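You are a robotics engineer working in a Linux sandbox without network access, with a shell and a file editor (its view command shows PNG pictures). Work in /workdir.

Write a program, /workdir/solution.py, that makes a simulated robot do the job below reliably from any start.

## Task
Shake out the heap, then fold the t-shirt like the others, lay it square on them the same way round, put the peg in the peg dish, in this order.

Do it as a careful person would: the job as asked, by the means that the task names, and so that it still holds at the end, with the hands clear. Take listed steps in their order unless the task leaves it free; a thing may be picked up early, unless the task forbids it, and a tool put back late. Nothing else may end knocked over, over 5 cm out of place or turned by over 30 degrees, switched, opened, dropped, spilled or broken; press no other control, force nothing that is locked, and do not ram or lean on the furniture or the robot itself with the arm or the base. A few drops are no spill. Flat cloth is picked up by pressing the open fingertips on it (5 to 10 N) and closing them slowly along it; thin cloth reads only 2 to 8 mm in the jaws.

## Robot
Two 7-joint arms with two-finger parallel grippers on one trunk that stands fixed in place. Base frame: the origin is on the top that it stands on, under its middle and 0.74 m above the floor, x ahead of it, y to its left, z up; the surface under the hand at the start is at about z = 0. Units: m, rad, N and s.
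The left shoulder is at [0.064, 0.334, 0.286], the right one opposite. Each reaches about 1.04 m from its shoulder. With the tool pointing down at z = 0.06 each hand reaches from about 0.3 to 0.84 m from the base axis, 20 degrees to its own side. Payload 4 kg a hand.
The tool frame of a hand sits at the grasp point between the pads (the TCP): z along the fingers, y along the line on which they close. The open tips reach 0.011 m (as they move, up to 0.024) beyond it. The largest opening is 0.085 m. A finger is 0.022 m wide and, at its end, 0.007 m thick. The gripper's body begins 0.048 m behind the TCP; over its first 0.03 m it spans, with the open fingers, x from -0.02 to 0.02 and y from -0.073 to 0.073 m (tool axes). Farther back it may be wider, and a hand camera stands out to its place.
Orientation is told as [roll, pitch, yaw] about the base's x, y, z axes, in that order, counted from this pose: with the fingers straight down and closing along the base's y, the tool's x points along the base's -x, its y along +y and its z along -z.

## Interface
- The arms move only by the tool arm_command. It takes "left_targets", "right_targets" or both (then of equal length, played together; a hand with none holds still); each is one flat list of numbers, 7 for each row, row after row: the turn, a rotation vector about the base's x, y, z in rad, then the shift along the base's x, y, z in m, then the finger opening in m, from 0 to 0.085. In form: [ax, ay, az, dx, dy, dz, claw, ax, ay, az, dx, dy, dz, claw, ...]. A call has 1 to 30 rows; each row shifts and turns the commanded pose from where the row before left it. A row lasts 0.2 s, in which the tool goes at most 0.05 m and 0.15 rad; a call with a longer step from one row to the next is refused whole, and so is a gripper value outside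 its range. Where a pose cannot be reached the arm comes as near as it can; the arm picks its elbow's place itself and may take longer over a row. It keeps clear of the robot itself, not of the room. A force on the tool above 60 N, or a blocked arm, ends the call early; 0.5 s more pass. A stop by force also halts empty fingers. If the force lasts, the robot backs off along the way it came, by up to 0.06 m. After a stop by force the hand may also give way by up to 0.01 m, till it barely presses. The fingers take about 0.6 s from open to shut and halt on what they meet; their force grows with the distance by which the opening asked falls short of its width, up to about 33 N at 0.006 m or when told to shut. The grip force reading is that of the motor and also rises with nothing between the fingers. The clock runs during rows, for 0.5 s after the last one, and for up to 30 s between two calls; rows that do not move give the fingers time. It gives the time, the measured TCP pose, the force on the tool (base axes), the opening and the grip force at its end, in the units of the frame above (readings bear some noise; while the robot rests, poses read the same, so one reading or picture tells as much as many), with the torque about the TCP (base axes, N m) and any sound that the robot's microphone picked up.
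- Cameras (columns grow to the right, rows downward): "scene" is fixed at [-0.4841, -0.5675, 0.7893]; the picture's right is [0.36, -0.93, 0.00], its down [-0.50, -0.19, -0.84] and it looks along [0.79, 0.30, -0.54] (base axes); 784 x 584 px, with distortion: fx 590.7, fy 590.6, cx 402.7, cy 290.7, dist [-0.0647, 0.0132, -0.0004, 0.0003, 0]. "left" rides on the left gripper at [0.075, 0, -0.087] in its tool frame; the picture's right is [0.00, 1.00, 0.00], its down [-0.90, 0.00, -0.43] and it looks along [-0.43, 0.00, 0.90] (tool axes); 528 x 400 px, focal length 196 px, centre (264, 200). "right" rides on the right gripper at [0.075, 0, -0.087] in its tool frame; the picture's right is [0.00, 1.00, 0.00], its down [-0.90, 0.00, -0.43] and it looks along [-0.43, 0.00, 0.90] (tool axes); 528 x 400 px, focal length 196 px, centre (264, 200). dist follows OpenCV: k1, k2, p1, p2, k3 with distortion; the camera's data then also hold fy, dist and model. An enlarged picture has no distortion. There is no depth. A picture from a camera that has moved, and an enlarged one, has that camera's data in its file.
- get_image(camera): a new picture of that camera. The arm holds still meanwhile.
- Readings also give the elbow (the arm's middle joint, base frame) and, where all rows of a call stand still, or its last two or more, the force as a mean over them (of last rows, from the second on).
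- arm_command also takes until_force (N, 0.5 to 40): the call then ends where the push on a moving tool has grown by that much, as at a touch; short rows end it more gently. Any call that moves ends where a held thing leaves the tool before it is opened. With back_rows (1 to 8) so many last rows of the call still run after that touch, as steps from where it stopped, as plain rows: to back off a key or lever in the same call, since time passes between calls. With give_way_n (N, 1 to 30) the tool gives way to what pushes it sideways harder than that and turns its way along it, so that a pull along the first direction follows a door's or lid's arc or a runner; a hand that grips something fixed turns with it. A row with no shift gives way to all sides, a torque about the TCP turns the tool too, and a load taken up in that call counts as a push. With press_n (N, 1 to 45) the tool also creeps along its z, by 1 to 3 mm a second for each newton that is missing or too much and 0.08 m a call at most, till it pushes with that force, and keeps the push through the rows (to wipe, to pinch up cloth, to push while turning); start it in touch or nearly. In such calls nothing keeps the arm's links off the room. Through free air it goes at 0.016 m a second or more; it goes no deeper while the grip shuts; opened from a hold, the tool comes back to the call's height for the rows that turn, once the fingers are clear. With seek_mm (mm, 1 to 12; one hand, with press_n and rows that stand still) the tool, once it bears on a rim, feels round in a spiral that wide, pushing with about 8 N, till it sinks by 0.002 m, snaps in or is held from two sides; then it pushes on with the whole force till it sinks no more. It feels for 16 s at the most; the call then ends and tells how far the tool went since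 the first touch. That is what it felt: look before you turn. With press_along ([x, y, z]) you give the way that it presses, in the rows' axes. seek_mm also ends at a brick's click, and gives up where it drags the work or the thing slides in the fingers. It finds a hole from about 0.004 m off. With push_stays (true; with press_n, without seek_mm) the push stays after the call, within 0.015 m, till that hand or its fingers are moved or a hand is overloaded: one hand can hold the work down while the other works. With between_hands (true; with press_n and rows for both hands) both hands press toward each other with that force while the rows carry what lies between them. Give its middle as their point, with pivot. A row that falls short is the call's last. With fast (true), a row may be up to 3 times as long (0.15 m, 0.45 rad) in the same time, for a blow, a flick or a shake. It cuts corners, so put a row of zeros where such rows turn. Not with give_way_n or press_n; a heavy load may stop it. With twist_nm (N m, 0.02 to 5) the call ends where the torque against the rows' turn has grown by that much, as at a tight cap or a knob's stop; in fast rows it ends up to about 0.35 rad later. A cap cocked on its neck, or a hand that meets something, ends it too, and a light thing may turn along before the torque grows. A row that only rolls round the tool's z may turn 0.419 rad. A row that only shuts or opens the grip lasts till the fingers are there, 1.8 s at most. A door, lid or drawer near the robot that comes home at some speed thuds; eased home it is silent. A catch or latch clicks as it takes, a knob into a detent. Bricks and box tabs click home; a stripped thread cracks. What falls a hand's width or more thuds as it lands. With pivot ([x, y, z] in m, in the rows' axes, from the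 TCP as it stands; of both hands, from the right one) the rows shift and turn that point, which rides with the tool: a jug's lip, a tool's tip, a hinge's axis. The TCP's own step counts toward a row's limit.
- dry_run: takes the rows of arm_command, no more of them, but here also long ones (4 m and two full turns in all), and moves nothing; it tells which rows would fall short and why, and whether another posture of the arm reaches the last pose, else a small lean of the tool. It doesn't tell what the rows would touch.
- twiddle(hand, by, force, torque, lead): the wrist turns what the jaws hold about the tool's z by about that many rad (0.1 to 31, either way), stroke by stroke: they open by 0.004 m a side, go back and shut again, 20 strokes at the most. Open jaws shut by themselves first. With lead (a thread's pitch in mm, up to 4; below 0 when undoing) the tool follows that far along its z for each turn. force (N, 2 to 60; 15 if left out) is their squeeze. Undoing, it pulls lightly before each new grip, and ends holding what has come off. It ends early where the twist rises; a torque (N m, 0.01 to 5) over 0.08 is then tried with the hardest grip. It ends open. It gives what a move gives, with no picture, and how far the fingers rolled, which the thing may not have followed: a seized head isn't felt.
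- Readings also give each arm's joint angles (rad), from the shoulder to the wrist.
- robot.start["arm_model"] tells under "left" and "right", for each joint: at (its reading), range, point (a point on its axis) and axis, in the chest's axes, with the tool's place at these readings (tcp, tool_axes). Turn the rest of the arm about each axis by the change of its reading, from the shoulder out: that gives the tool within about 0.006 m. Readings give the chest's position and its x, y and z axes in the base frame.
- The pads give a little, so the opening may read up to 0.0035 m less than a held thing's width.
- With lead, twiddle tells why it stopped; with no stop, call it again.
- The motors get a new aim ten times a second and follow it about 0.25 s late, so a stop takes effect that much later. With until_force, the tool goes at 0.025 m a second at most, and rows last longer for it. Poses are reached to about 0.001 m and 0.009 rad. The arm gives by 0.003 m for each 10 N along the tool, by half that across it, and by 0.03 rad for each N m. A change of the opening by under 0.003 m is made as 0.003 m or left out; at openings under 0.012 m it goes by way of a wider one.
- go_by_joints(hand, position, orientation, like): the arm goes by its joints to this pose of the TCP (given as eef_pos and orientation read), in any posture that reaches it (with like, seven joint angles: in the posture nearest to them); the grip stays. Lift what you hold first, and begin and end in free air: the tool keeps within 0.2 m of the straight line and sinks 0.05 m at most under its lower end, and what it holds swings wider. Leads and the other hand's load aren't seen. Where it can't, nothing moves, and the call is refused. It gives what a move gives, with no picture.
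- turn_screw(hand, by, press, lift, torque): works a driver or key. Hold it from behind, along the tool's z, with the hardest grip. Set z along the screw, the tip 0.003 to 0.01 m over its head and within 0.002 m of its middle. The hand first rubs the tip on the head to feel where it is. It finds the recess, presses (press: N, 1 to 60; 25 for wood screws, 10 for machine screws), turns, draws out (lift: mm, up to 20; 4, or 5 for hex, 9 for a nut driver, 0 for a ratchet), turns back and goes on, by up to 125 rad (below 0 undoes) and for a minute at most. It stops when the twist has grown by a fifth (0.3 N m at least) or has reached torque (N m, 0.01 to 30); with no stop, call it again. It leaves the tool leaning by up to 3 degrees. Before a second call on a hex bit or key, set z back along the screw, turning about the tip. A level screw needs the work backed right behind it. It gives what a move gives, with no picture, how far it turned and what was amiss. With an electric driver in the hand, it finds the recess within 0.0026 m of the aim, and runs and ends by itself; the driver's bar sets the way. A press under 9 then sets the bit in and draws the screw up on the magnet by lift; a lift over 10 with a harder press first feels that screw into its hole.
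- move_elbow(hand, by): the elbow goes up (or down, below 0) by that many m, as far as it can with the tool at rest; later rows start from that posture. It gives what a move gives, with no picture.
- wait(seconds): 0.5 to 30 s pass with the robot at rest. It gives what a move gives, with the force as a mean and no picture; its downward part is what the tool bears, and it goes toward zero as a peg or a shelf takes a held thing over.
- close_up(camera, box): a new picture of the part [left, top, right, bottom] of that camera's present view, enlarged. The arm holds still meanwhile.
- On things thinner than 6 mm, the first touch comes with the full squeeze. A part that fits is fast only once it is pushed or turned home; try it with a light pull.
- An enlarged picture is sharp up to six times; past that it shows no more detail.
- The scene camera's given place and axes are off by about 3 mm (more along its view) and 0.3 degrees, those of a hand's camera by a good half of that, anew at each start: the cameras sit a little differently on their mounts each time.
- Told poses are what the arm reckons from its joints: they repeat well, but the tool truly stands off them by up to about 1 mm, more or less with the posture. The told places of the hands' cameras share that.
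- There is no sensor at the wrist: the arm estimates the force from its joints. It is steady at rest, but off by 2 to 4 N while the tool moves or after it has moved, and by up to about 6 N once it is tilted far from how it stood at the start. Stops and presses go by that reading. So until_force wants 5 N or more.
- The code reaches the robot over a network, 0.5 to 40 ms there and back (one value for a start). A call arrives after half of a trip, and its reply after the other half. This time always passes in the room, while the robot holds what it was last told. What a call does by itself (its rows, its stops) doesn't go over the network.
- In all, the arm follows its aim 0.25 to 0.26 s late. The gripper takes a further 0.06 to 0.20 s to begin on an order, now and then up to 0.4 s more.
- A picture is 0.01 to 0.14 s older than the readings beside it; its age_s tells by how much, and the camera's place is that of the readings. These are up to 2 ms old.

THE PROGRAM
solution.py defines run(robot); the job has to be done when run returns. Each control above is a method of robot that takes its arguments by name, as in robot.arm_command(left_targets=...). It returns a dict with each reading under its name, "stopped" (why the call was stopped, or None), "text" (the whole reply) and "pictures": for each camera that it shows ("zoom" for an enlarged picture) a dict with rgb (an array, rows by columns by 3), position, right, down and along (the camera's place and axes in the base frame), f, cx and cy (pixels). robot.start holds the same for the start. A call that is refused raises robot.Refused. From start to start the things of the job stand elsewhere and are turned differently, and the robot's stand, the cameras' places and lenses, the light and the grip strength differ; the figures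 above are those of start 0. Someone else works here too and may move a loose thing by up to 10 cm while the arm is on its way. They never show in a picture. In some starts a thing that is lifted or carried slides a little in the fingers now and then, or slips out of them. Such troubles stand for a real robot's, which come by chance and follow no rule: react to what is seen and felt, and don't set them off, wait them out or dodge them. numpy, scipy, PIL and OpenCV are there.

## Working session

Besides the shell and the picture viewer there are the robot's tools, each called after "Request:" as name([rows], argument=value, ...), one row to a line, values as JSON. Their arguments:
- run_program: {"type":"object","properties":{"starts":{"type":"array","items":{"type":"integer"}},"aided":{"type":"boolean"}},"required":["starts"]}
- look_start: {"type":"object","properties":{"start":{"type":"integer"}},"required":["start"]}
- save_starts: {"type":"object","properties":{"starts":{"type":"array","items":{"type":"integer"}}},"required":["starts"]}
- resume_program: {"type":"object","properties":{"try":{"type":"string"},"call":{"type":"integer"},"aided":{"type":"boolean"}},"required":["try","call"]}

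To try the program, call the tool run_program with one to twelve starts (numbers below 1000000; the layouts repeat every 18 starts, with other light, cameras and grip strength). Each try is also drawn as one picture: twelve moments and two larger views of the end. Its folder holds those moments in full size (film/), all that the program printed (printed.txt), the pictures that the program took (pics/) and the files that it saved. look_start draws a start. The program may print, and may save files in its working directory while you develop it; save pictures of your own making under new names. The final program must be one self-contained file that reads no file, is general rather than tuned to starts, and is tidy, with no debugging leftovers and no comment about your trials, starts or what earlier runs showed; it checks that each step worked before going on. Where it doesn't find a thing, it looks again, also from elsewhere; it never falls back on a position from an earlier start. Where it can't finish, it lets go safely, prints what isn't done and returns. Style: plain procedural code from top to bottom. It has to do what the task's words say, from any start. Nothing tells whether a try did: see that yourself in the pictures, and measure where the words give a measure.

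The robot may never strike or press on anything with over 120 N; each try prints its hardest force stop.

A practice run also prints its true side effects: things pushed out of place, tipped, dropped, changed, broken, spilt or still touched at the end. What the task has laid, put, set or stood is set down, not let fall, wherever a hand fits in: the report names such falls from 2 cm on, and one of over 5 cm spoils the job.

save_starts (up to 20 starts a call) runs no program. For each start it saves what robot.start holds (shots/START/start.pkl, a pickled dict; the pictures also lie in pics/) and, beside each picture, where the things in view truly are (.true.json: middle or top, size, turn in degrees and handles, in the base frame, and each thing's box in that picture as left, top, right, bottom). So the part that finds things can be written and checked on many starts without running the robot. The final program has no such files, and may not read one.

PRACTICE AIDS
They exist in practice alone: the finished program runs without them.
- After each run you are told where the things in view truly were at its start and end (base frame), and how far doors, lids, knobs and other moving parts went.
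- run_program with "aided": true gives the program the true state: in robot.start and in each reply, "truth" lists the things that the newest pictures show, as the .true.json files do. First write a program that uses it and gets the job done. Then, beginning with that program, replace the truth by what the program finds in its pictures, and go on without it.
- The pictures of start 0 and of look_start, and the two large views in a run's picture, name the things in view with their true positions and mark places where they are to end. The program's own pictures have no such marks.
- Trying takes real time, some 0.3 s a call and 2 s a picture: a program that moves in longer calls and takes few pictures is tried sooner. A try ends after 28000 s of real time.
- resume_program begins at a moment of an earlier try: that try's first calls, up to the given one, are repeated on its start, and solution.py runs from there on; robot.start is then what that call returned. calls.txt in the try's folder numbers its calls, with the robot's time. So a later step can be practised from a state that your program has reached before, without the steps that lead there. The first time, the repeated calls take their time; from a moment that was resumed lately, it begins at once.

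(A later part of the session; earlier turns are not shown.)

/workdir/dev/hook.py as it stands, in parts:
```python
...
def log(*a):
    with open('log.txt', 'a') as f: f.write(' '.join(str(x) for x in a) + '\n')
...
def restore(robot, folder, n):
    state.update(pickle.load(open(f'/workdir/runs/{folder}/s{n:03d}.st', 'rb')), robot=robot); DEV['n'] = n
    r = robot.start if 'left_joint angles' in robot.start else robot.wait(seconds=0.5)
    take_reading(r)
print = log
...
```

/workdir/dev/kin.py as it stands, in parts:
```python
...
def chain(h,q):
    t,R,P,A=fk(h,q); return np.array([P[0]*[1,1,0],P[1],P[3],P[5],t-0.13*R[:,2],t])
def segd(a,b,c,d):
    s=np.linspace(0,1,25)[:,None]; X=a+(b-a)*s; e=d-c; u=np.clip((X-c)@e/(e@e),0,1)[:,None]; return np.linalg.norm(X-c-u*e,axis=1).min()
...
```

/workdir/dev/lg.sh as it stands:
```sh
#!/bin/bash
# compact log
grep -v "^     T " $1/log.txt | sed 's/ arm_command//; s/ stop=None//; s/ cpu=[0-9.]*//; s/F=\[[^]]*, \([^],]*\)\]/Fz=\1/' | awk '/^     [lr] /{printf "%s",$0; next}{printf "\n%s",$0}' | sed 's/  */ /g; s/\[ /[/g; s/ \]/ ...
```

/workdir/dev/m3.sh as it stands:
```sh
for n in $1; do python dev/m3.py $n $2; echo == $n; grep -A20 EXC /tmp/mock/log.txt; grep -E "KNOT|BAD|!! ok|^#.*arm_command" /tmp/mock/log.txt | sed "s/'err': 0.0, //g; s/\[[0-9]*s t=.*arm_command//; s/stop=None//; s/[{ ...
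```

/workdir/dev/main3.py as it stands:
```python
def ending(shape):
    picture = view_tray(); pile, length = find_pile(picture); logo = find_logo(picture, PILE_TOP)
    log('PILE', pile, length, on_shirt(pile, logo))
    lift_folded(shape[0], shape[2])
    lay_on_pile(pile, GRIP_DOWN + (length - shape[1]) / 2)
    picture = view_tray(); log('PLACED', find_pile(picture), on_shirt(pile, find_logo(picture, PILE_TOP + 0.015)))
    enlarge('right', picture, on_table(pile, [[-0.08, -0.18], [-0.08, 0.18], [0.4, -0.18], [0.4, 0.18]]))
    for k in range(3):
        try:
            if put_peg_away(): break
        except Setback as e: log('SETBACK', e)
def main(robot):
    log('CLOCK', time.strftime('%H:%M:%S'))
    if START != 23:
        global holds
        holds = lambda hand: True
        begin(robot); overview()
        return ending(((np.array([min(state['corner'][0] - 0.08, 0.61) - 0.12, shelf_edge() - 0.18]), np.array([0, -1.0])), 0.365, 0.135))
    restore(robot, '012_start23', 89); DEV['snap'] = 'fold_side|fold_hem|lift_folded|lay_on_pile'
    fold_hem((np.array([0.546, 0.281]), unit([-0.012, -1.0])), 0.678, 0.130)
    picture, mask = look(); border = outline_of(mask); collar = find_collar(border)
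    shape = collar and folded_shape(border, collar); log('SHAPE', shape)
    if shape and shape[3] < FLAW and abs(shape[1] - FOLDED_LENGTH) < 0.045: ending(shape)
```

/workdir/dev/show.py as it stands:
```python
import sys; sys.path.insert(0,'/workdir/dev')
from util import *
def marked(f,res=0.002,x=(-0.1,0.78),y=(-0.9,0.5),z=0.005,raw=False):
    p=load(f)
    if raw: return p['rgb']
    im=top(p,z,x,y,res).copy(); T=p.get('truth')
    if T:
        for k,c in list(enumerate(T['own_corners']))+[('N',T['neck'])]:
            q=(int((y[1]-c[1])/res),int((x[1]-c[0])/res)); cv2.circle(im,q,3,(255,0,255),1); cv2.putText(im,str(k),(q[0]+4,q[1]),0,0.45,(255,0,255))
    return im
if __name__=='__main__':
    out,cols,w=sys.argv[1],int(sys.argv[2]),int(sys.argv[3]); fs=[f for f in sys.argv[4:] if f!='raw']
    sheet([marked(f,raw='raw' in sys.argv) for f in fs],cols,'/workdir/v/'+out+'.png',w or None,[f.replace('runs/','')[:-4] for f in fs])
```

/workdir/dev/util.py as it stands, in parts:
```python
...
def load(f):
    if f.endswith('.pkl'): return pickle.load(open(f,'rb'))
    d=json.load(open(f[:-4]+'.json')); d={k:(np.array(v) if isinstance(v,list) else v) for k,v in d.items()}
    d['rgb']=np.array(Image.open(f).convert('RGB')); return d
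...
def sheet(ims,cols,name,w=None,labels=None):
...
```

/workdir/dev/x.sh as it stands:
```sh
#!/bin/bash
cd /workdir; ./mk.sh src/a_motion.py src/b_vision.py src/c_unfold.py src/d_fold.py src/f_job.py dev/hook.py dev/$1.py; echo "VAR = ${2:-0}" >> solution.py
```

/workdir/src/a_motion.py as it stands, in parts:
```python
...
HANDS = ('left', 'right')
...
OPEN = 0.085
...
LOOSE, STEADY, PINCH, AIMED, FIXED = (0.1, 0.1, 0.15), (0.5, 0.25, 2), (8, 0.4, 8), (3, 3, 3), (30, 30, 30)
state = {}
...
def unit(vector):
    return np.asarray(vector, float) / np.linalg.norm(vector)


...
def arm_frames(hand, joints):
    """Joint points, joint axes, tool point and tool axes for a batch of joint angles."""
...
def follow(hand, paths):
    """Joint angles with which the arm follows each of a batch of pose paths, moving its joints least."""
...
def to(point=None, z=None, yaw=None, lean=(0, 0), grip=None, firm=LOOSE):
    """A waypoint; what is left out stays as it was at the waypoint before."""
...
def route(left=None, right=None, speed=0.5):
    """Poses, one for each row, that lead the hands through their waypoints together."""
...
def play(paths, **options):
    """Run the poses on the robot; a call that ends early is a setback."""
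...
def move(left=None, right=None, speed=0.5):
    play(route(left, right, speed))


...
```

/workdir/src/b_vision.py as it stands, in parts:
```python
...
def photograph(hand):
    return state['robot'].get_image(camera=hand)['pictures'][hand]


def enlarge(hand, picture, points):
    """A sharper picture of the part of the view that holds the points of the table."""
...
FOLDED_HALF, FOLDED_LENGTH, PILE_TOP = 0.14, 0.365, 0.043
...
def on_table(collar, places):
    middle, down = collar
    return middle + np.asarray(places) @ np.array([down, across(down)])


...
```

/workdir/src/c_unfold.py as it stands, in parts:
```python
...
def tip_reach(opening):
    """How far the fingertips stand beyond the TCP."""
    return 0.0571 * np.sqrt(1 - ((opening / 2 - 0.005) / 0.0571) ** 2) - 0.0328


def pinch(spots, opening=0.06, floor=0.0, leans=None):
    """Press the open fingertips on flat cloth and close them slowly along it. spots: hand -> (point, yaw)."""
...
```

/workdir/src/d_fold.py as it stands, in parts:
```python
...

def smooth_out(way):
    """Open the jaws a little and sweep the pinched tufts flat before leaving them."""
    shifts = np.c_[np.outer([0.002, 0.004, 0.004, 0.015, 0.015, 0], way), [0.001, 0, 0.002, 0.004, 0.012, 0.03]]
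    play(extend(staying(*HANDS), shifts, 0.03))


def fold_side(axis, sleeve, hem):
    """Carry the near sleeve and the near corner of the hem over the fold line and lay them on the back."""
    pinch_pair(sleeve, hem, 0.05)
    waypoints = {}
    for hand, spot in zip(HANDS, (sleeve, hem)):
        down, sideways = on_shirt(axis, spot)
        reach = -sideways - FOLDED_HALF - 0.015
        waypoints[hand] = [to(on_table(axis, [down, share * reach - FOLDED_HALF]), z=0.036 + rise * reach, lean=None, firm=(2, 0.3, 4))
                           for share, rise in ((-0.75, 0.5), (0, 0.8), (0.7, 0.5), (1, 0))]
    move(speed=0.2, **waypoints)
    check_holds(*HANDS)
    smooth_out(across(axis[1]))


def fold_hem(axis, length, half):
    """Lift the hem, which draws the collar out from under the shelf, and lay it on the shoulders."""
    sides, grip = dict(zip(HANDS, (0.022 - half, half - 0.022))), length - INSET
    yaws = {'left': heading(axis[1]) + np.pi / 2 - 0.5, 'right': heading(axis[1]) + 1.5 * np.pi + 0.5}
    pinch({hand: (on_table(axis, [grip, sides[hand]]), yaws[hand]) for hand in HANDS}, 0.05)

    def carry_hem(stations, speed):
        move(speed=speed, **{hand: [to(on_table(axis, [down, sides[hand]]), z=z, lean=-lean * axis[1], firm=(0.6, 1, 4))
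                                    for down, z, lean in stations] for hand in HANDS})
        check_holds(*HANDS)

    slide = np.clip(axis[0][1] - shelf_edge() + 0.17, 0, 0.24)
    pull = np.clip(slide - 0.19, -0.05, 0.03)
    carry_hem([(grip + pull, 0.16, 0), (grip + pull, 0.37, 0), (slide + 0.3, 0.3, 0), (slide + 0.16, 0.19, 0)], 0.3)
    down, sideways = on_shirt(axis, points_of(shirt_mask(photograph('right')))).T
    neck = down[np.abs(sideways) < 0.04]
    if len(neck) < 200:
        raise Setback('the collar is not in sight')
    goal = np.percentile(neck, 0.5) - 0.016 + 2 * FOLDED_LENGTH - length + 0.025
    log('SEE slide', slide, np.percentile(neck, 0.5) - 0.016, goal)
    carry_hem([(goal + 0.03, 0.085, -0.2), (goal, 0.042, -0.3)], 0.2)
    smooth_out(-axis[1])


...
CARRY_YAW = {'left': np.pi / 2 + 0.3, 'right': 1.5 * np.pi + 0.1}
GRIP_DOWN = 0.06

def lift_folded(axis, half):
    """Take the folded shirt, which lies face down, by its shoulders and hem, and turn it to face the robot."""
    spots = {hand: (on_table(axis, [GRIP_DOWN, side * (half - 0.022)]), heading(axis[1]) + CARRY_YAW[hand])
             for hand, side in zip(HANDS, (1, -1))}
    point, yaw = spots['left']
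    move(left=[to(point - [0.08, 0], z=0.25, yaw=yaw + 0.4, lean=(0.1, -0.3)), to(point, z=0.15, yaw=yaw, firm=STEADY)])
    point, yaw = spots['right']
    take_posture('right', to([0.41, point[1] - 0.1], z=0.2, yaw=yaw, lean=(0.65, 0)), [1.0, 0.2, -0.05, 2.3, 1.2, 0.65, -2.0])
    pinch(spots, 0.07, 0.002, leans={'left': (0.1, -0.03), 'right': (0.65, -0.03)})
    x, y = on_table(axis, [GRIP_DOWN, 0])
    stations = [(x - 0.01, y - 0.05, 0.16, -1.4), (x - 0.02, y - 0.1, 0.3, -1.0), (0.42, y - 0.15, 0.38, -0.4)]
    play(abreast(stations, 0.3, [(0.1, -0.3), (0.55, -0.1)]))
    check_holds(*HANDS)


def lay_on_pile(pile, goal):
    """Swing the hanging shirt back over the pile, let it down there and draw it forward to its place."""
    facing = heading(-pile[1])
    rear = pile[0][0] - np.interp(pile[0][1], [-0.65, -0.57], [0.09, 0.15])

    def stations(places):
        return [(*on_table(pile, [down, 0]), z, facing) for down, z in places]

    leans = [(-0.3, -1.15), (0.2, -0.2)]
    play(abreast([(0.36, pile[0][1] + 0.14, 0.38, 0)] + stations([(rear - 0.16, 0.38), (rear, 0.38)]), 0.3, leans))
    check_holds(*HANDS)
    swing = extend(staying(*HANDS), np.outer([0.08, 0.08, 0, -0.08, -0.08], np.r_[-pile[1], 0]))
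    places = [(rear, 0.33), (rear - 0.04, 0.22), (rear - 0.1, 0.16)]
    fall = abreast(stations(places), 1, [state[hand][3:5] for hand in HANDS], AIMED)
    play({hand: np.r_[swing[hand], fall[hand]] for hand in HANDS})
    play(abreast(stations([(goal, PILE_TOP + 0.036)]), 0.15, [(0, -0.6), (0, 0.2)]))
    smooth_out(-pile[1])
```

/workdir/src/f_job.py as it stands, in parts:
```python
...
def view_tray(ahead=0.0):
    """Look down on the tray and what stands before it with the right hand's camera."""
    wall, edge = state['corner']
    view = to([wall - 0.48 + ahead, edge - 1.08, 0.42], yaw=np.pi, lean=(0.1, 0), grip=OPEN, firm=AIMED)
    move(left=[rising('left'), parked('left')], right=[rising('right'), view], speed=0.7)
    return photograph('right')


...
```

View /workdir/v/a.png

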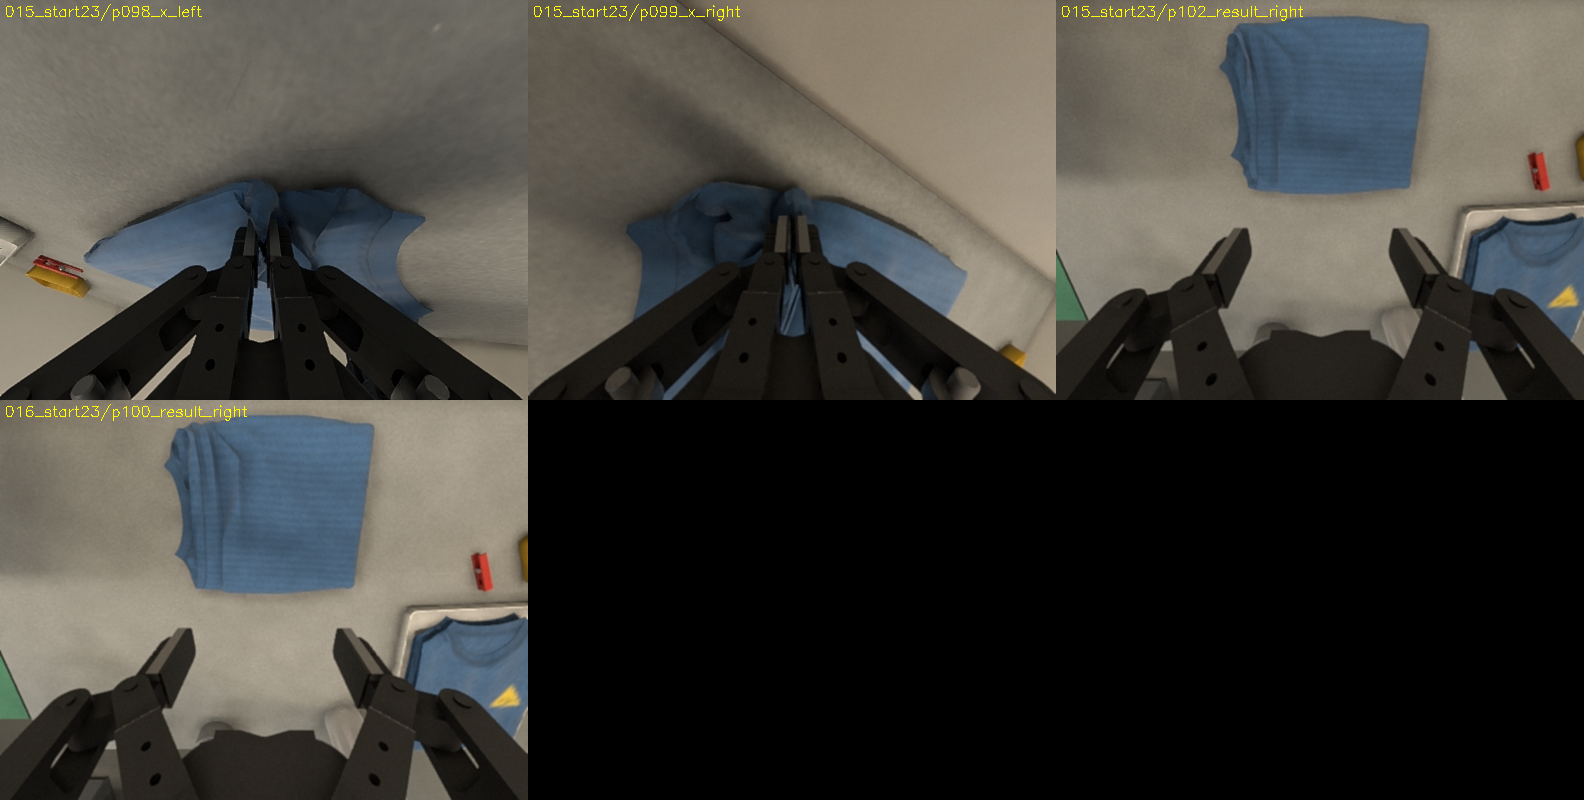

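```bash
cd /workdir; cat > dev/e6.py <<'E'
import sys,os,re,pickle; sys.path.insert(0,'/workdir/dev')
import kin
exec(''.join(open('/workdir/'+f).read() for f in ('src/a_motion.py',)))
np.set_printoptions(precision=2,suppress=True,linewidth=200)
def calls(folder):
    Q={}; prev=None
    txt=open(folder+'/log.txt').read()
    for m in re.finditer(r'^#(\d+) .*?\] (\w+) (\S*).*((?:\n     [lr] .*)+)',txt,re.M):
        n=int(m[1]); q={}
        for l in m[4].strip('\n').split('\n'):
            q['left' if l[5]=='l' else 'right']=np.array(re.search(r'q=\[(.*?)\]',l)[1].split(),float)
        st=pickle.load(open(f'{folder}/s{n:03d}.st','rb'))
        if prev is not None and len(Q)==2 and m[2]=='arm_command': yield n,m[3],dict(Q),prev,q,st
        Q.update(q); prev=st
def swivel(h,q):
    p=arm_frames(h,q[None])[0][0]; s,e,w=p[1],p[3],p[5]; a=unit(w-s); side=unit(np.cross([0,0,1],a)); up=np.cross(a,side)
    return np.arctan2((e-s)@side,(e-s)@up)
for f in sys.argv[1:]:
  for n,name,Q,prev,q,st in calls(f):
    out=[]; J={h:np.tile(Q[h],(12,1)) for h in HANDS}
    for h in q:
        state.update(prev); state['reply']={h+'_joint angles':Q[h]}
        J[h]=follow(h,np.linspace(prev[h],st[h],13)[None,1:])[0]
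        out.append(f"{h[0]} move={np.linalg.norm(prev[h][:3]-st[h][:3]):.2f} sw {swivel(h,Q[h]):+.2f}>{swivel(h,q[h]):+.2f} err={swivel(h,q[h])-swivel(h,J[h][-1]):+.2f} q6={q[h][5]:.2f} q7={q[h][6]:.2f}")
    d=[]
    for k in range(12):
        a,b=kin.chain('left',J['left'][k]),kin.chain('right',J['right'][k])
        d.append(min((kin.segd(a[i],a[i+1],b[j],b[j+1]),i,j) for i in range(5) for j in range(5)))
    d=min(d); print(n,name[-22:].ljust(22),f'd={d[0]:.2f}{d[1:]}',' | '.join(out))
E
python dev/e6.py runs/014_start23 runs/012_start23 runs/013_start12; grep -n "def chain" -A8 dev/kin.py
```

```text
92 fold_hem>pinch         d=0.18(2, 1) l move=0.01 sw +0.25>+0.25 err=-0.00 q6=1.09 q7=2.32 | r move=0.01 sw -0.13>-0.13 err=-0.01 q6=0.37 q7=1.00
94 fold_hem               d=0.12(2, 2) l move=0.32 sw +0.25>+0.22 err=+0.00 q6=0.63 q7=2.43 | r move=0.32 sw -0.13>+0.17 err=-0.16 q6=0.62 q7=-0.05
97 fold_hem               d=0.13(2, 2) l move=0.17 sw +0.22>+0.18 err=+0.01 q6=0.04 q7=2.45 | r move=0.17 sw +0.17>+0.31 err=+0.00 q6=0.85 q7=-0.25
99 fold_hem>smooth_out    d=0.13(3, 2) l move=0.06 sw +0.18>+0.28 err=+0.00 q6=0.16 q7=2.49 | r move=0.06 sw +0.31>+0.30 err=-0.00 q6=1.04 q7=-0.26
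101 look>overview          d=0.14(3, 2) l move=0.39 sw +0.28>-0.33 err=-0.16 q6=1.62 q7=0.67 | r move=0.53 sw +0.30>+0.04 err=-0.01 q6=1.79 q7=-0.72
105 ending>view_tray       d=0.28(3, 3) l move=0.00 sw -0.08>-0.21 err=-0.01 q6=1.88 q7=0.37 | r move=0.51 sw +0.04>-0.87 err=+0.35 q6=1.73 q7=0.35
107 ending>lift_folded     d=0.46(2, 0) l move=0.55 sw -0.21>-0.38 err=+0.11 q6=0.85 q7=1.83
110 ding>lift_folded>pinch d=0.03(2, 3) l move=0.13 sw -0.38>-0.06 err=-0.03 q6=0.96 q7=2.27 | r move=0.72 sw -0.00>+0.01 err=+2.76 q6=0.43 q7=-2.09
112 ding>lift_folded>pinch d=0.21(1, 2) l move=0.01 sw -0.06>-0.08 err=-0.02 q6=0.97 q7=2.28 | r move=0.01 sw +0.01>-0.00 err=+0.00 q6=0.45 q7=-2.05
114 ending>lift_folded     d=0.21(4, 4) l move=0.41 sw -0.08>-0.07 err=+0.05 q6=1.35 q7=1.14 | r move=0.44 sw -0.00>-0.07 err=-0.10 q6=1.14 q7=0.11
116 ending>lay_on_pile     d=0.13(4, 1) l move=0.55 sw -0.07>+0.10 err=-0.06 q6=0.49 q7=0.76 | r move=0.51 sw -0.07>-1.51 err=+0.58 q6=1.85 q7=2.20
118 ending>lay_on_pile     d=0.14(4, 1) l move=0.24 sw +0.10>+0.31 err=-0.03 q6=0.47 q7=1.38 | r move=0.24 sw -1.51>-1.29 err=+0.08 q6=1.36 q7=1.88
120 ending>lay_on_pile     d=0.20(4, 0) l move=0.10 sw +0.31>+0.04 err=+0.00 q6=0.39 q7=1.06 | r move=0.10 sw -1.29>-1.27 err=+0.01 q6=1.51 q7=1.94
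122 lay_on_pile>smooth_out d=0.24(3, 0) l move=0.06 sw +0.04>-0.03 err=+0.01 q6=0.53 q7=0.90 | r move=0.06 sw -1.27>-1.27 err=-0.00 q6=1.59 q7=1.93
124 ending>view_tray       d=0.22(4, 0) l move=0.65 sw -0.03>-0.10 err=+0.00 q6=1.89 q7=0.39 | r move=0.32 sw -1.27>+0.14 err=+0.69 q6=1.61 q7=1.13
127 put_peg_away>view_tray d=0.45(2, 1) l move=0.00 sw -0.10>-0.09 err=+0.00 q6=1.89 q7=0.33 | r move=0.12 sw +0.14>+0.52 err=+0.97 q6=1.63 q7=1.10
129 ending>put_peg_away    d=0.34(2, 1) r move=0.31 sw +0.52>+0.61 err=+0.01 q6=1.03 q7=1.65
131 ending>put_peg_away    d=0.36(2, 1) r move=0.09 sw +0.61>+0.61 err=+0.01 q6=0.83 q7=1.80
132 ending>put_peg_away    d=0.40(2, 1) r move=0.17 sw +0.61>+1.14 err=+0.15 q6=1.48 q7=0.34
134 ending>put_peg_away    d=0.46(3, 1) r move=0.01 sw +1.14>+1.15 err=+0.00 q6=1.47 q7=0.34
135 put_peg_away>view_tray d=0.35(2, 1) l move=0.00 sw -0.09>-0.10 err=-0.00 q6=1.90 q7=0.30 | r move=0.34 sw +1.15>+0.72 err=-0.02 q6=1.75 q7=1.22
76 _side>pinch_pair>pinch d=0.19(2, 3) l move=0.36 sw -0.01>-0.06 err=-0.00 q6=0.52 q7=0.29 | r move=0.56 sw -0.02>+0.10 err=+0.02 q6=0.34 q7=-0.40
78 _side>pinch_pair>pinch d=0.42(2, 1) l move=0.01 sw -0.06>-0.05 err=+0.00 q6=0.52 q7=0.29 | r move=0.01 sw +0.10>+0.11 err=-0.00 q6=0.36 q7=-0.41
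80 advance>fold_side      d=0.43(2, 1) l move=0.36 sw -0.05>-0.12 err=-0.07 q6=1.01 q7=0.87 | r move=0.13 sw +0.11>+0.18 err=-0.00 q6=0.71 q7=-0.61
82 e>fold_side>smooth_out d=0.50(2, 2) l move=0.06 sw -0.12>-0.12 err=+0.00 q6=1.20 q7=0.91 | r move=0.06 sw +0.18>+0.21 err=+0.00 q6=0.90 q7=-0.73
84 look>overview          d=0.18(2, 3) l move=0.52 sw -0.12>-0.00 err=+0.01 q6=1.84 q7=0.36 | r move=0.53 sw +0.21>-0.01 err=+0.00 q6=1.79 q7=-0.76
87 advance>look>overview  d=0.17(2, 3) l move=0.00 sw -0.00>+0.00 err=-0.00 q6=1.81 q7=0.29 | r move=0.00 sw -0.01>-0.01 err=+0.00 q6=1.79 q7=-0.77
90 advance>fold_hem>pinch d=0.16(2, 3) l move=0.65 sw +0.00>+0.15 err=+0.04 q6=0.86 q7=0.64 | r move=0.64 sw -0.01>-0.47 err=-0.45 q6=1.06 q7=1.03
92 advance>fold_hem>pinch d=0.18(2, 2) l move=0.01 sw +0.15>+0.14 err=-0.00 q6=0.86 q7=0.63 | r move=0.01 sw -0.47>-0.47 err=-0.00 q6=1.06 q7=1.03
94 advance>fold_hem       d=0.14(2, 2) l move=0.33 sw +0.14>+0.01 err=+0.02 q6=1.34 q7=0.66 | r move=0.33 sw -0.47>-0.62 err=-0.00 q6=1.25 q7=0.89
97 advance>fold_hem       d=0.14(2, 2) l move=0.21 sw +0.01>-0.02 err=-0.01 q6=0.88 q7=0.75 | r move=0.21 sw -0.62>-0.65 err=+0.03 q6=1.04 q7=0.79
99 ce>fold_hem>smooth_out d=0.15(2, 2) l move=0.06 sw -0.02>-0.01 err=+0.01 q6=0.94 q7=0.81 | r move=0.06 sw -0.65>-0.65 err=+0.01 q6=1.19 q7=0.79
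101 look>overview          d=0.18(2, 2) l move=0.37 sw -0.01>-0.03 err=-0.01 q6=1.52 q7=0.37 | r move=0.56 sw -0.65>-0.08 err=-0.00 q6=1.81 q7=-0.81
104 advance>look>overview  d=0.26(3, 3) l move=0.00 sw -0.03>-0.04 err=-0.00 q6=1.52 q7=0.31 | r move=0.00 sw -0.08>-0.08 err=-0.00 q6=1.81 q7=-0.81
107 advance>pinch          d=0.26(3, 3) r move=0.50 sw -0.08>-0.28 err=-0.03 q6=0.80 q7=-0.33
108 advance>pinch          d=0.39(4, 2) r move=0.01 sw -0.28>-0.28 err=+0.00 q6=0.79 q7=-0.33
2 overview               d=0.15(2, 3) l move=0.18 sw -0.18>-0.13 err=-0.01 q6=1.86 q7=0.29 | r move=0.38 sw -0.04>+0.00 err=-0.00 q6=1.78 q7=-0.66
5 ending>view_tray       d=0.19(2, 3) l move=0.00 sw -0.24>-0.24 err=+0.00 q6=1.83 q7=0.32 | r move=0.53 sw +0.00>-0.98 err=-0.06 q6=1.74 q7=0.63
8 ending>lift_folded     d=0.15(4, 4) l move=0.45 sw -0.24>+0.27 err=+0.48 q6=0.73 q7=2.26
9 ding>lift_folded>pinch d=0.14(2, 2) l move=0.13 sw +0.27>-0.14 err=+0.04 q6=0.59 q7=1.65 | r move=0.22 sw +0.01>-0.03 err=+0.01 q6=0.43 q7=-2.54
10 ding>lift_folded>pinch d=0.15(2, 2) l move=0.01 sw -0.14>-0.13 err=+0.00 q6=0.60 q7=1.65 | r move=0.01 sw -0.03>-0.04 err=-0.00 q6=0.44 q7=-2.45
11 ending>lift_folded     d=0.17(2, 2) l move=0.37 sw -0.13>-0.02 err=+0.01 q6=1.26 q7=1.00 | r move=0.44 sw -0.04>-0.49 err=-0.47 q6=1.46 q7=-0.08
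12 ending>lay_on_pile     d=0.09(4, 1) l move=0.58 sw -0.02>+0.12 err=-0.06 q6=0.47 q7=0.42 | r move=0.54 sw -0.49>-2.36 err=-5.07 q6=1.74 q7=2.12
13 ending>lay_on_pile     d=0.15(3, 0) l move=0.24 sw +0.12>+0.41 err=+0.01 q6=0.38 q7=0.88 | r move=0.24 sw -2.36>-2.28 err=-0.03 q6=1.58 q7=1.97
14 ending>lay_on_pile     d=0.17(3, 0) l move=0.08 sw +0.41>+0.07 err=+0.02 q6=0.41 q7=0.56 | r move=0.08 sw -2.28>-1.80 err=+0.18 q6=1.72 q7=2.06
15 lay_on_pile>smooth_out d=0.16(3, 0) l move=0.06 sw +0.07>+0.01 err=-0.00 q6=0.57 q7=0.47 | r move=0.06 sw -1.80>-1.78 err=+0.01 q6=1.74 q7=2.00
16 ending>view_tray       d=0.15(4, 0) l move=0.66 sw +0.01>-0.08 err=+0.01 q6=1.84 q7=0.22 | r move=0.33 sw -1.78>-0.81 err=+0.42 q6=1.72 q7=0.76
19 put_peg_away>view_tray d=0.43(4, 0) l move=0.00 sw -0.08>-0.10 err=-0.00 q6=1.88 q7=0.20 | r move=0.12 sw -0.81>-0.69 err=-0.02 q6=1.65 q7=0.58
21 ending>put_peg_away    d=0.43(4, 0) r move=0.33 sw -0.69>-0.59 err=+0.02 q6=0.92 q7=-0.16
23 ending>put_peg_away    d=0.42(4, 0) r move=0.09 sw -0.59>-0.53 err=+0.02 q6=0.67 q7=-0.36
24 ending>put_peg_away    d=0.42(4, 0) r move=0.16 sw -0.53>-0.32 err=-0.00 q6=0.93 q7=-1.32
26 ending>put_peg_away    d=0.42(4, 0) r move=0.01 sw -0.32>-0.33 err=-0.00 q6=0.92 q7=-1.33
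27 put_peg_away>view_tray d=0.43(4, 0) l move=0.00 sw -0.10>-0.10 err=-0.00 q6=1.89 q7=0.20 | r move=0.33 sw -0.33>-1.29 err=-0.85 q6=1.90 q7=0.16
33:def chain(h,q):
34-    t,R,P,A=fk(h,q); return np.array([P[0]*[1,1,0],P[1],P[3],P[5],t-0.13*R[:,2],t])
35-def segd(a,b,c,d):
36-    s=np.linspace(0,1,25)[:,None]; X=a+(b-a)*s; e=d-c; u=np.clip((X-c)@e/(e@e),0,1)[:,None]; return np.linalg.norm(X-c-u*e,axis=1).min()
37-SH={'left':np.array([0.06,0.33,0.286]),'right':np.array([0.06,-0.33,0.286])}
38-def elbow(h,w,psi):
39-    v=w-SH[h]; d=np.linalg.norm(v); v=v/d; a=(d*d+0.4208**2-0.3143**2)/(2*d); r=np.sqrt(max(0.4208**2-a*a,1e-6))
40-    side=np.cross([0,0,1],v); side/=np.linalg.norm(side); up=np.cross(v,side)
41-    return SH[h]+a*v+r*(np.cos(psi)*up+np.sin(psi)*side)
```

```bash
cd /workdir; python - <<'E'
s=open('src/d_fold.py').read()
a=s.index('def smooth_out'); b=s.index('def fold_side')
s=s[:a]+'''def draw_off(way, travel=0.09):
    """Loosen the jaws a little and draw them off the cloth, which unrolls the pinched edge and leaves it flat."""
    ends = {hand: state[hand][:3] + np.r_[travel * way, 0.003] for hand in HANDS}
    paths = route(speed=[0.075, 0.15], **{hand: [to(end, lean=None, firm=(1, 1, 4)), to(z=end[2] + 0.03, lean=None, firm=STEADY)]
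                                          for hand, end in ends.items()})
    for hand, path in paths.items():
        paths[hand] = np.r_[[state[hand] + [0, 0, 0.003, 0, 0, 0, 0]] * 2, path]
        paths[hand][:, 6] = 0.013
    play(paths)


'''+s[b:]
s=s.replace('smooth_out(','draw_off(')
s=s.replace("2 * FOLDED_LENGTH - length + 0.025","0.09")
s=s.replace("carry_hem([(goal + 0.03, 0.085, -0.2), (goal, 0.042, -0.3)], 0.2)","carry_hem([(goal + 0.03, 0.085, 0), (goal, 0.042, 0)], 0.2)")
s=s.replace("GRIP_DOWN = 0.06","GRIP_DOWN = 0.048").replace("pinch(spots, 0.07, 0.002,","pinch(spots, 0.06, 0.002,")
s=s.replace("[(goal, PILE_TOP + 0.036)]","[(goal, PILE_TOP + 0.041)]")
open('src/d_fold.py','w').write(s)
s=open('dev/main3.py').read()
s=s.replace("lay_on_pile(pile, GRIP_DOWN + (length - shape[1]) / 2)","lay_on_pile(pile, GRIP_DOWN + 0.04 + (length - shape[1]) / 2)")
s=s.replace("    for k in range(3):","    for k in range(0):").replace("DEV['snap'] = 'fold_side|fold_hem|lift_folded|lay_on_pile'","DEV['snap'] = 'lay_on_pile'")
open('dev/main3.py','w').write(s)
E
bash dev/m3.sh "12 0 2 6" nothing "BAD" 2>&1 | sed 's/attempt>//'; dev/x.sh main3
```

```text
== 12
== 0
== 2
== 6
#27 overview rows=8 !! BAD dt=3.0 arm=0.214 left room 0.088, j6 0.52, lim 0.175, right err 0.013, room 0.117, j6 1.241, lim -0.004
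```

Request:
resume_program(try="012_start23", call=89, aided=true)

```text
start 23: the program ran to its end; ended at 263 s after 28 calls; force stops 0; side effects: none; picture: runs/018_start23/film.png
truly, at the start (base frame, m): blue work t-shirt middle [0.169, -0.085, 0.041], its own corners (two of the hem, then the upper outer ends) [[0.074, -0.097, 0.009], [0.177, -0.063, 0.001], [0.082, -0.192, 0.008], [0.095, -0.021, 0.001]], the middle of its top edge [0.274, -0.119, 0.004], 12% lying open; peg middle [0.449, -0.557, 0.009], turned -61.0 degrees; peg dish top [0.498, -0.689, 0.004], turned -61.0 degrees; peg dish middle [0.498, -0.689, 0.015], turned -61.0 degrees; folded work t-shirt middle [0.175, -0.601, 0.033], turned -86.0 degrees; folded work t-shirt middle [0.188, -0.593, 0.013], turned -88.0 degrees; shirt tray middle [0.18, -0.598, 0.013], turned -87.0 degrees
truly, at the end (base frame, m): blue work t-shirt middle [0.184, -0.621, 0.059], its own corners (two of the hem, then the upper outer ends) [[0.342, -0.563, 0.059], [0.351, -0.669, 0.062], [0.13, -0.637, 0.052], [0.169, -0.653, 0.065]], the middle of its top edge [0.262, -0.622, 0.091], 26% lying open; peg middle [0.449, -0.557, 0.009], turned -61.0 degrees; peg dish top [0.498, -0.689, 0.004], turned -61.0 degrees; folded work t-shirt middle [0.175, -0.601, 0.033], turned -86.0 degrees; folded work t-shirt middle [0.188, -0.593, 0.013], turned -88.0 degrees; shirt tray middle [0.18, -0.598, 0.013], turned -87.0 degrees; laundry tote middle [0.521, 0.405, 0.423], turned -93.0 degrees
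```

```bash
cd /workdir; R=$(ls -d runs/* | tail -1); bash dev/lg.sh $R "SEE|SHAPE|PILE|PLACED|EXC|Error|stop=|lay_on|lift" | cut -c1-230; grep "^     T " $R/log.txt | uniq | cut -c1-300; python dev/show.py a 3 0 raw $R/p*z.pkl $R/p*view_tray*.pkl
```

```text
SEE slide 0.22300000000000006 0.22931245813881812 0.31931245813881814
SHAPE ((array([0.546, 0.051]), array([-0.015, -1.])), np.float64(0.3452083389260129), np.float64(0.14121182219417178), np.float64(0.004456806633686083))
PILE (array([0.352, -0.59]), array([-0.998, -0.059])) 0.3591438880472466 [0.194 0.083]
#102 [191s t=230.8] ending>lift_folded rows=7 l [0.666 0.001 0.15] o=[0.63 0.31 0.3] Fz=0.8 w=0.0851 f=0.0 q=[0.96 0.92 0.39 1.22 0.48 0.84 1.79]
#103 [200s t=239.6] go_by_joints ending>lift_folded>take_posture rows=0 r [0.41 -0.095 0.2] o=[0.07 -0.01 3.23] Fz=-0.1 w=0.0847 f=0.0 q=[0.92 0.23 -0.06 2.26 1.18 0.59 -1.88]
#104 [214s t=241.9] ending>lift_folded>pinch rows=8 l [0.665 0.001 0.025] o=[0.23 0.01 0.28] Fz=3.0 w=0.0603 f=1.0 q=[0.56 1.05 0.03 1.09 0.13 0.82 2.22] r [0.427 0.006 0.027] o=[0.5 -0.04 3.23] Fz=8.2 w=0.0607 f=2.4 q=[1. 0.77 -0
#105 [254s t=245.1] ending>lift_folded>pinch rows=9 l [0.665 0.002 0.03] o=[0.23 0.01 0.29] Fz=1.2 w=0.0056 f=22.2 q=[0.56 1.04 0.03 1.09 0.13 0.83 2.22] r [0.428 0.004 0.033] o=[0.5 -0.04 3.22] Fz=5.9 w=0.0085 f=31.4 q=[0.99 0.75
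#106 [292s t=248.7] ending>lift_folded rows=9 l [0.467 -0.038 0.38] o=[0.05 -0.34 1.45] Fz=-1.5 w=0.0048 f=19.7 q=[0.79 0.39 0.32 1.21 -0.39 1.36 1.23] r [0.372 -0.255 0.378] o=[0.74 -0.22 4.38] Fz=-0.2 w=0.0078 f=29.1 q=[1.03 -0.
#107 [329s t=252.2] ending>lay_on_pile rows=12 l [0.128 -0.485 0.38] o=[-0.34 -1.09 1.93] Fz=-0.7 w=0.0041 f=32.7 q=[1.29 0.7 -0.01 1.2 -1.27 0.55 0.83] r [0.141 -0.721 0.38] o=[0.19 -0.09 4.86] Fz=-0.8 w=0.007 f=28.2 q=[0.79 -0.9
#109 [362s t=254.9] ending>lay_on_pile rows=9 l [0.227 -0.481 0.163] o=[-0.35 -1.06 1.93] Fz=0.2 w=0.0041 f=32.6 q=[1.04 1.05 -0.19 1.23 -1.62 0.58 1.5] r [0.243 -0.715 0.16] o=[0.18 -0.07 4.87] Fz=0.3 w=0.007 f=27.8 q=[1.05 -1.16
#111 [387s t=256.9] ending>lay_on_pile rows=3 l [0.25 -0.477 0.082] o=[-0.11 -0.87 1.92] Fz=1.4 w=0.0041 f=32.6 q=[1.2 1.08 -0. 1.19 -1.42 0.36 1.27] r [0.265 -0.713 0.087] o=[-0.03 0.22 4.86] Fz=6.7 w=0.007 f=27.3 q=[1.3 -1.3 1.6
#113 [418s t=259.6] ending>lay_on_pile>draw_off rows=9 l [0.341 -0.472 0.116] o=[-0.05 -0.9 1.91] Fz=0.3 w=0.0129 f=0.1 q=[1.12 1.08 0.09 1.08 -1.31 0.49 1.17] r [0.354 -0.708 0.118] o=[-0.23 0.28 4.86] Fz=-0.5 w=0.0133 f=0.1 q=[1
PLACED ((array([0.378, -0.6]), array([-0.997, -0.082])), np.float64(0.38435034471495216)) [0.207 0.091]
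     T {'centre': [0.534, -0.156, 0.033], 'top_z': 0.191, 'own_corners': [[0.591, -0.114, 0.169], [0.46, -0.116, 0.185], [0.598, -0.115, 0.029], [0.451, -0.08, 0.01]], 'lies_open': 0.27, 'neck': [0.542, 0.035, 0.004]}
     T {'centre': [0.534, -0.137, 0.013], 'top_z': 0.051, 'own_corners': [[0.591, -0.004, 0.028], [0.461, 0.046, 0.005], [0.6, -0.112, 0.02], [0.451, -0.079, 0.008]], 'lies_open': 0.27, 'neck': [0.542, 0.035, 0.003]}
     T {'centre': [0.184, -0.621, 0.059], 'top_z': 0.106, 'own_corners': [[0.342, -0.563, 0.059], [0.351, -0.669, 0.062], [0.13, -0.637, 0.052], [0.169, -0.653, 0.065]], 'lies_open': 0.26, 'neck': [0.262, -0.622, 0.091]}
```

View /workdir/v/a.png

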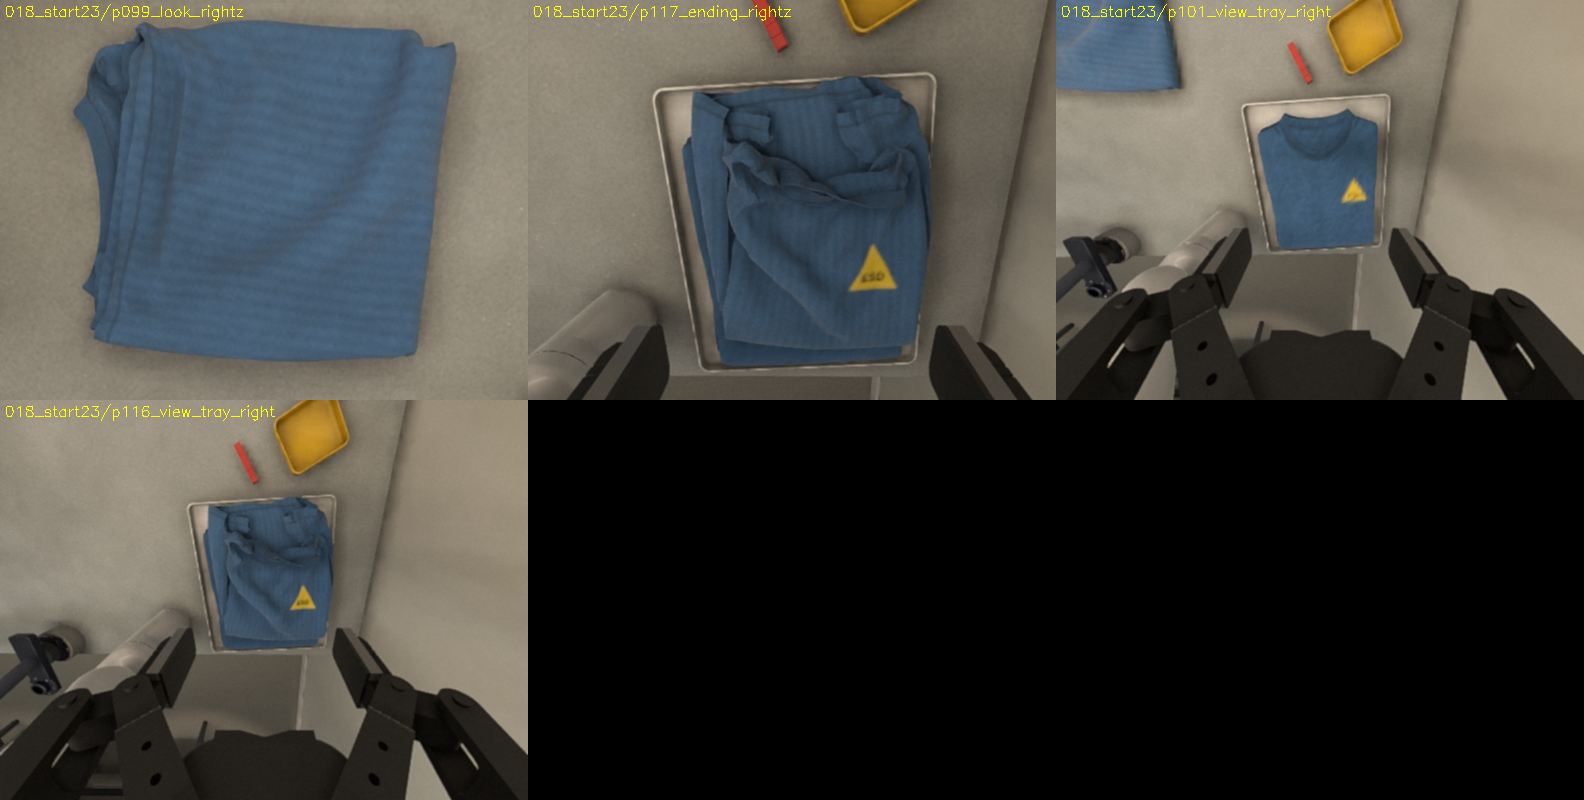

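```bash
cd /workdir; cat > dev/x2.py <<'E'
def main(robot):
    restore(robot, '018_start23', 111)
    p = photograph('left'); p = photograph('right')
E
python - <<'E'
import sys; sys.path.insert(0,'dev')
from util import *
fs=sorted(glob.glob('runs/018_start23/q*.jpg'))+['runs/014_start23/q116_lay_on_pile.jpg','runs/014_start23/q120_lay_on_pile.jpg']
sheet([cv2.resize(np.array(Image.open(f))[280:584,400:740],None,fx=1.6,fy=1.6,interpolation=cv2.INTER_CUBIC) for f in fs],3,'v/a.png',None,fs)
E
ls runs/018_start23/film
```

```text
00_198s.png
01_209s.png
02_221s.png
03_221s.png
04_240s.png
05_252s.png
06_252s.png
07_255s.png
08_257s.png
09_257s.png
10_260s.png
11_263s.png
```

View /workdir/v/a.png

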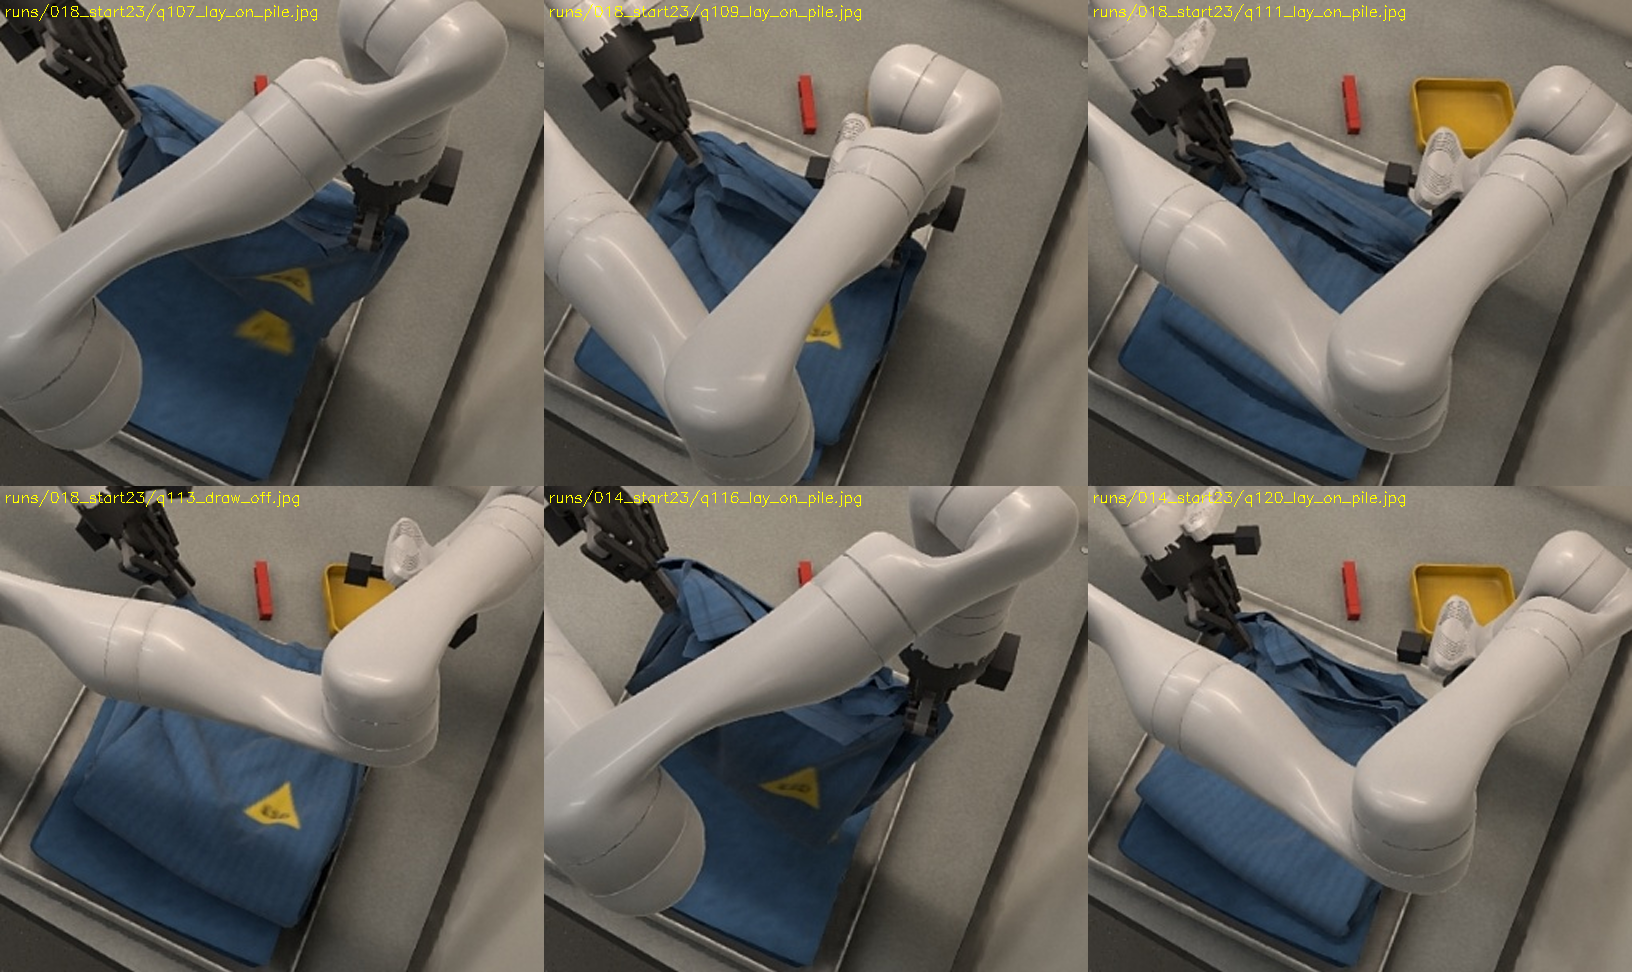

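```bash
cd /workdir; cat > dev/x2.py <<'E'
PILE = (np.array([0.352, -0.59]), np.array([-0.998, -0.059]))
def peek():
    p = view_tray(); enlarge('right', p, on_table(PILE, [[-0.08, -0.18], [-0.08, 0.18], [0.4, -0.18], [0.4, 0.18]]))
def wipe(b, tip, grip=OPEN):
    z = tip + tip_reach(grip)
    move(right=[to(on_table(PILE, [0.17, b]), z=0.16, yaw=np.pi, grip=grip, firm=AIMED), to(z=z, firm=(8, 8, 4)), to(on_table(PILE, [-0.04, b]), firm=(8, 8, 4)), to(z=0.16, firm=AIMED)], speed=[0.5, 0.2, 0.15, 0.3])
def main(robot):
    restore(robot, '018_start23', 117)
    wipe(0.07, 0.078); wipe(-0.05, 0.078); peek()
    wipe(0.07, 0.07); wipe(-0.05, 0.07); peek()
E
dev/x.sh x2; tail -3 runs/018_start23/calls.txt
```

```text
115 263.0 s arm_command
116 263.0 s get_image
117 263.1 s close_up
```

Request:
resume_program(try="018_start23", call=117, aided=true)

```text
start 23: the program ran to its end; ended at 281 s after 10 calls; force stops 0; side effects: none; picture: runs/019_start23/film.png
truly, at the start (base frame, m): blue work t-shirt middle [0.169, -0.085, 0.041], its own corners (two of the hem, then the upper outer ends) [[0.074, -0.097, 0.009], [0.177, -0.063, 0.001], [0.082, -0.192, 0.008], [0.095, -0.021, 0.001]], the middle of its top edge [0.274, -0.119, 0.004], 12% lying open; peg middle [0.449, -0.557, 0.009], turned -61.0 degrees; peg dish top [0.498, -0.689, 0.004], turned -61.0 degrees; peg dish middle [0.498, -0.689, 0.015], turned -61.0 degrees; folded work t-shirt middle [0.175, -0.601, 0.033], turned -86.0 degrees; folded work t-shirt middle [0.188, -0.593, 0.013], turned -88.0 degrees; shirt tray middle [0.18, -0.598, 0.013], turned -87.0 degrees
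truly, at the end (base frame, m): blue work t-shirt middle [0.365, -0.622, 0.056], its own corners (two of the hem, then the upper outer ends) [[0.384, -0.55, 0.024], [0.388, -0.681, 0.029], [0.294, -0.644, 0.062], [0.373, -0.646, 0.061]], the middle of its top edge [0.41, -0.64, 0.021], 16% lying open; peg dish top [0.498, -0.689, 0.004], turned -61.0 degrees; folded work t-shirt middle [0.175, -0.601, 0.033], turned -86.0 degrees; folded work t-shirt middle [0.188, -0.593, 0.013], turned -88.0 degrees; shirt tray middle [0.18, -0.598, 0.013], turned -87.0 degrees; laundry tote middle [0.521, 0.405, 0.423], turned -93.0 degrees
```

```bash
cd /workdir; cat > dev/last.sh <<'E'
#!/bin/bash
# last run: log lines matching $1, truth, and pictures matching $2
cd /workdir; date; R=$(ls -d runs/* | tail -1); bash dev/lg.sh $R "SEE|SHAPE|PILE|PLACED|EXC|Error|SETBACK|stop=|${1:-xxxx}" | cut -c1-${W:-230}; grep "^     T " $R/log.txt | uniq | sed "s/'//g" | cut -c1-300; python dev/show.py a ${COLS:-3} 0 raw $(ls $R/p*.pkl | grep -E "${2:-z.pkl}")
E
chmod +x dev/last.sh; dev/last.sh wipe
```

```text
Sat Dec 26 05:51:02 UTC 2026
#118 [419s t=266.6] wipe rows=14 r [0.396 -0.657 0.16] o=[-0. -0.02 3.14] Fz=-2.7 w=0.0847 f=0.0 q=[1.81 -0.65 2.32 1.68 0.55 1.05 0.32]
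#119 [449s t=270.3] wipe rows=14 r [0.388 -0.536 0.16] o=[0. -0.02 3.13] Fz=-0.2 w=0.0847 f=0.0 q=[1.94 -0.47 2.33 1.96 0.46 0.89 0.13]
#123 [479s t=275.6] wipe rows=14 r [0.396 -0.657 0.16] o=[-0. -0.02 3.14] Fz=-1.3 w=0.0847 f=0.0 q=[1.88 -0.61 2.44 1.68 0.47 1.02 0.39]
#124 [505s t=279.1] wipe rows=14 r [0.389 -0.538 0.16] o=[0. -0.02 3.14] Fz=-1.1 w=0.0847 f=0.1 q=[2.04 -0.43 2.48 1.96 0.36 0.86 0.24]
     T {centre: [0.221, -0.624, 0.058], top_z: 0.102, own_corners: [[0.346, -0.564, 0.055], [0.367, -0.668, 0.047], [0.191, -0.651, 0.049], [0.229, -0.646, 0.066]], lies_open: 0.24, neck: [0.348, -0.627, 0.05]}
     T {centre: [0.365, -0.622, 0.056], top_z: 0.118, own_corners: [[0.384, -0.55, 0.024], [0.388, -0.681, 0.029], [0.294, -0.644, 0.062], [0.373, -0.646, 0.061]], lies_open: 0.16, neck: [0.41, -0.64, 0.021]}
```

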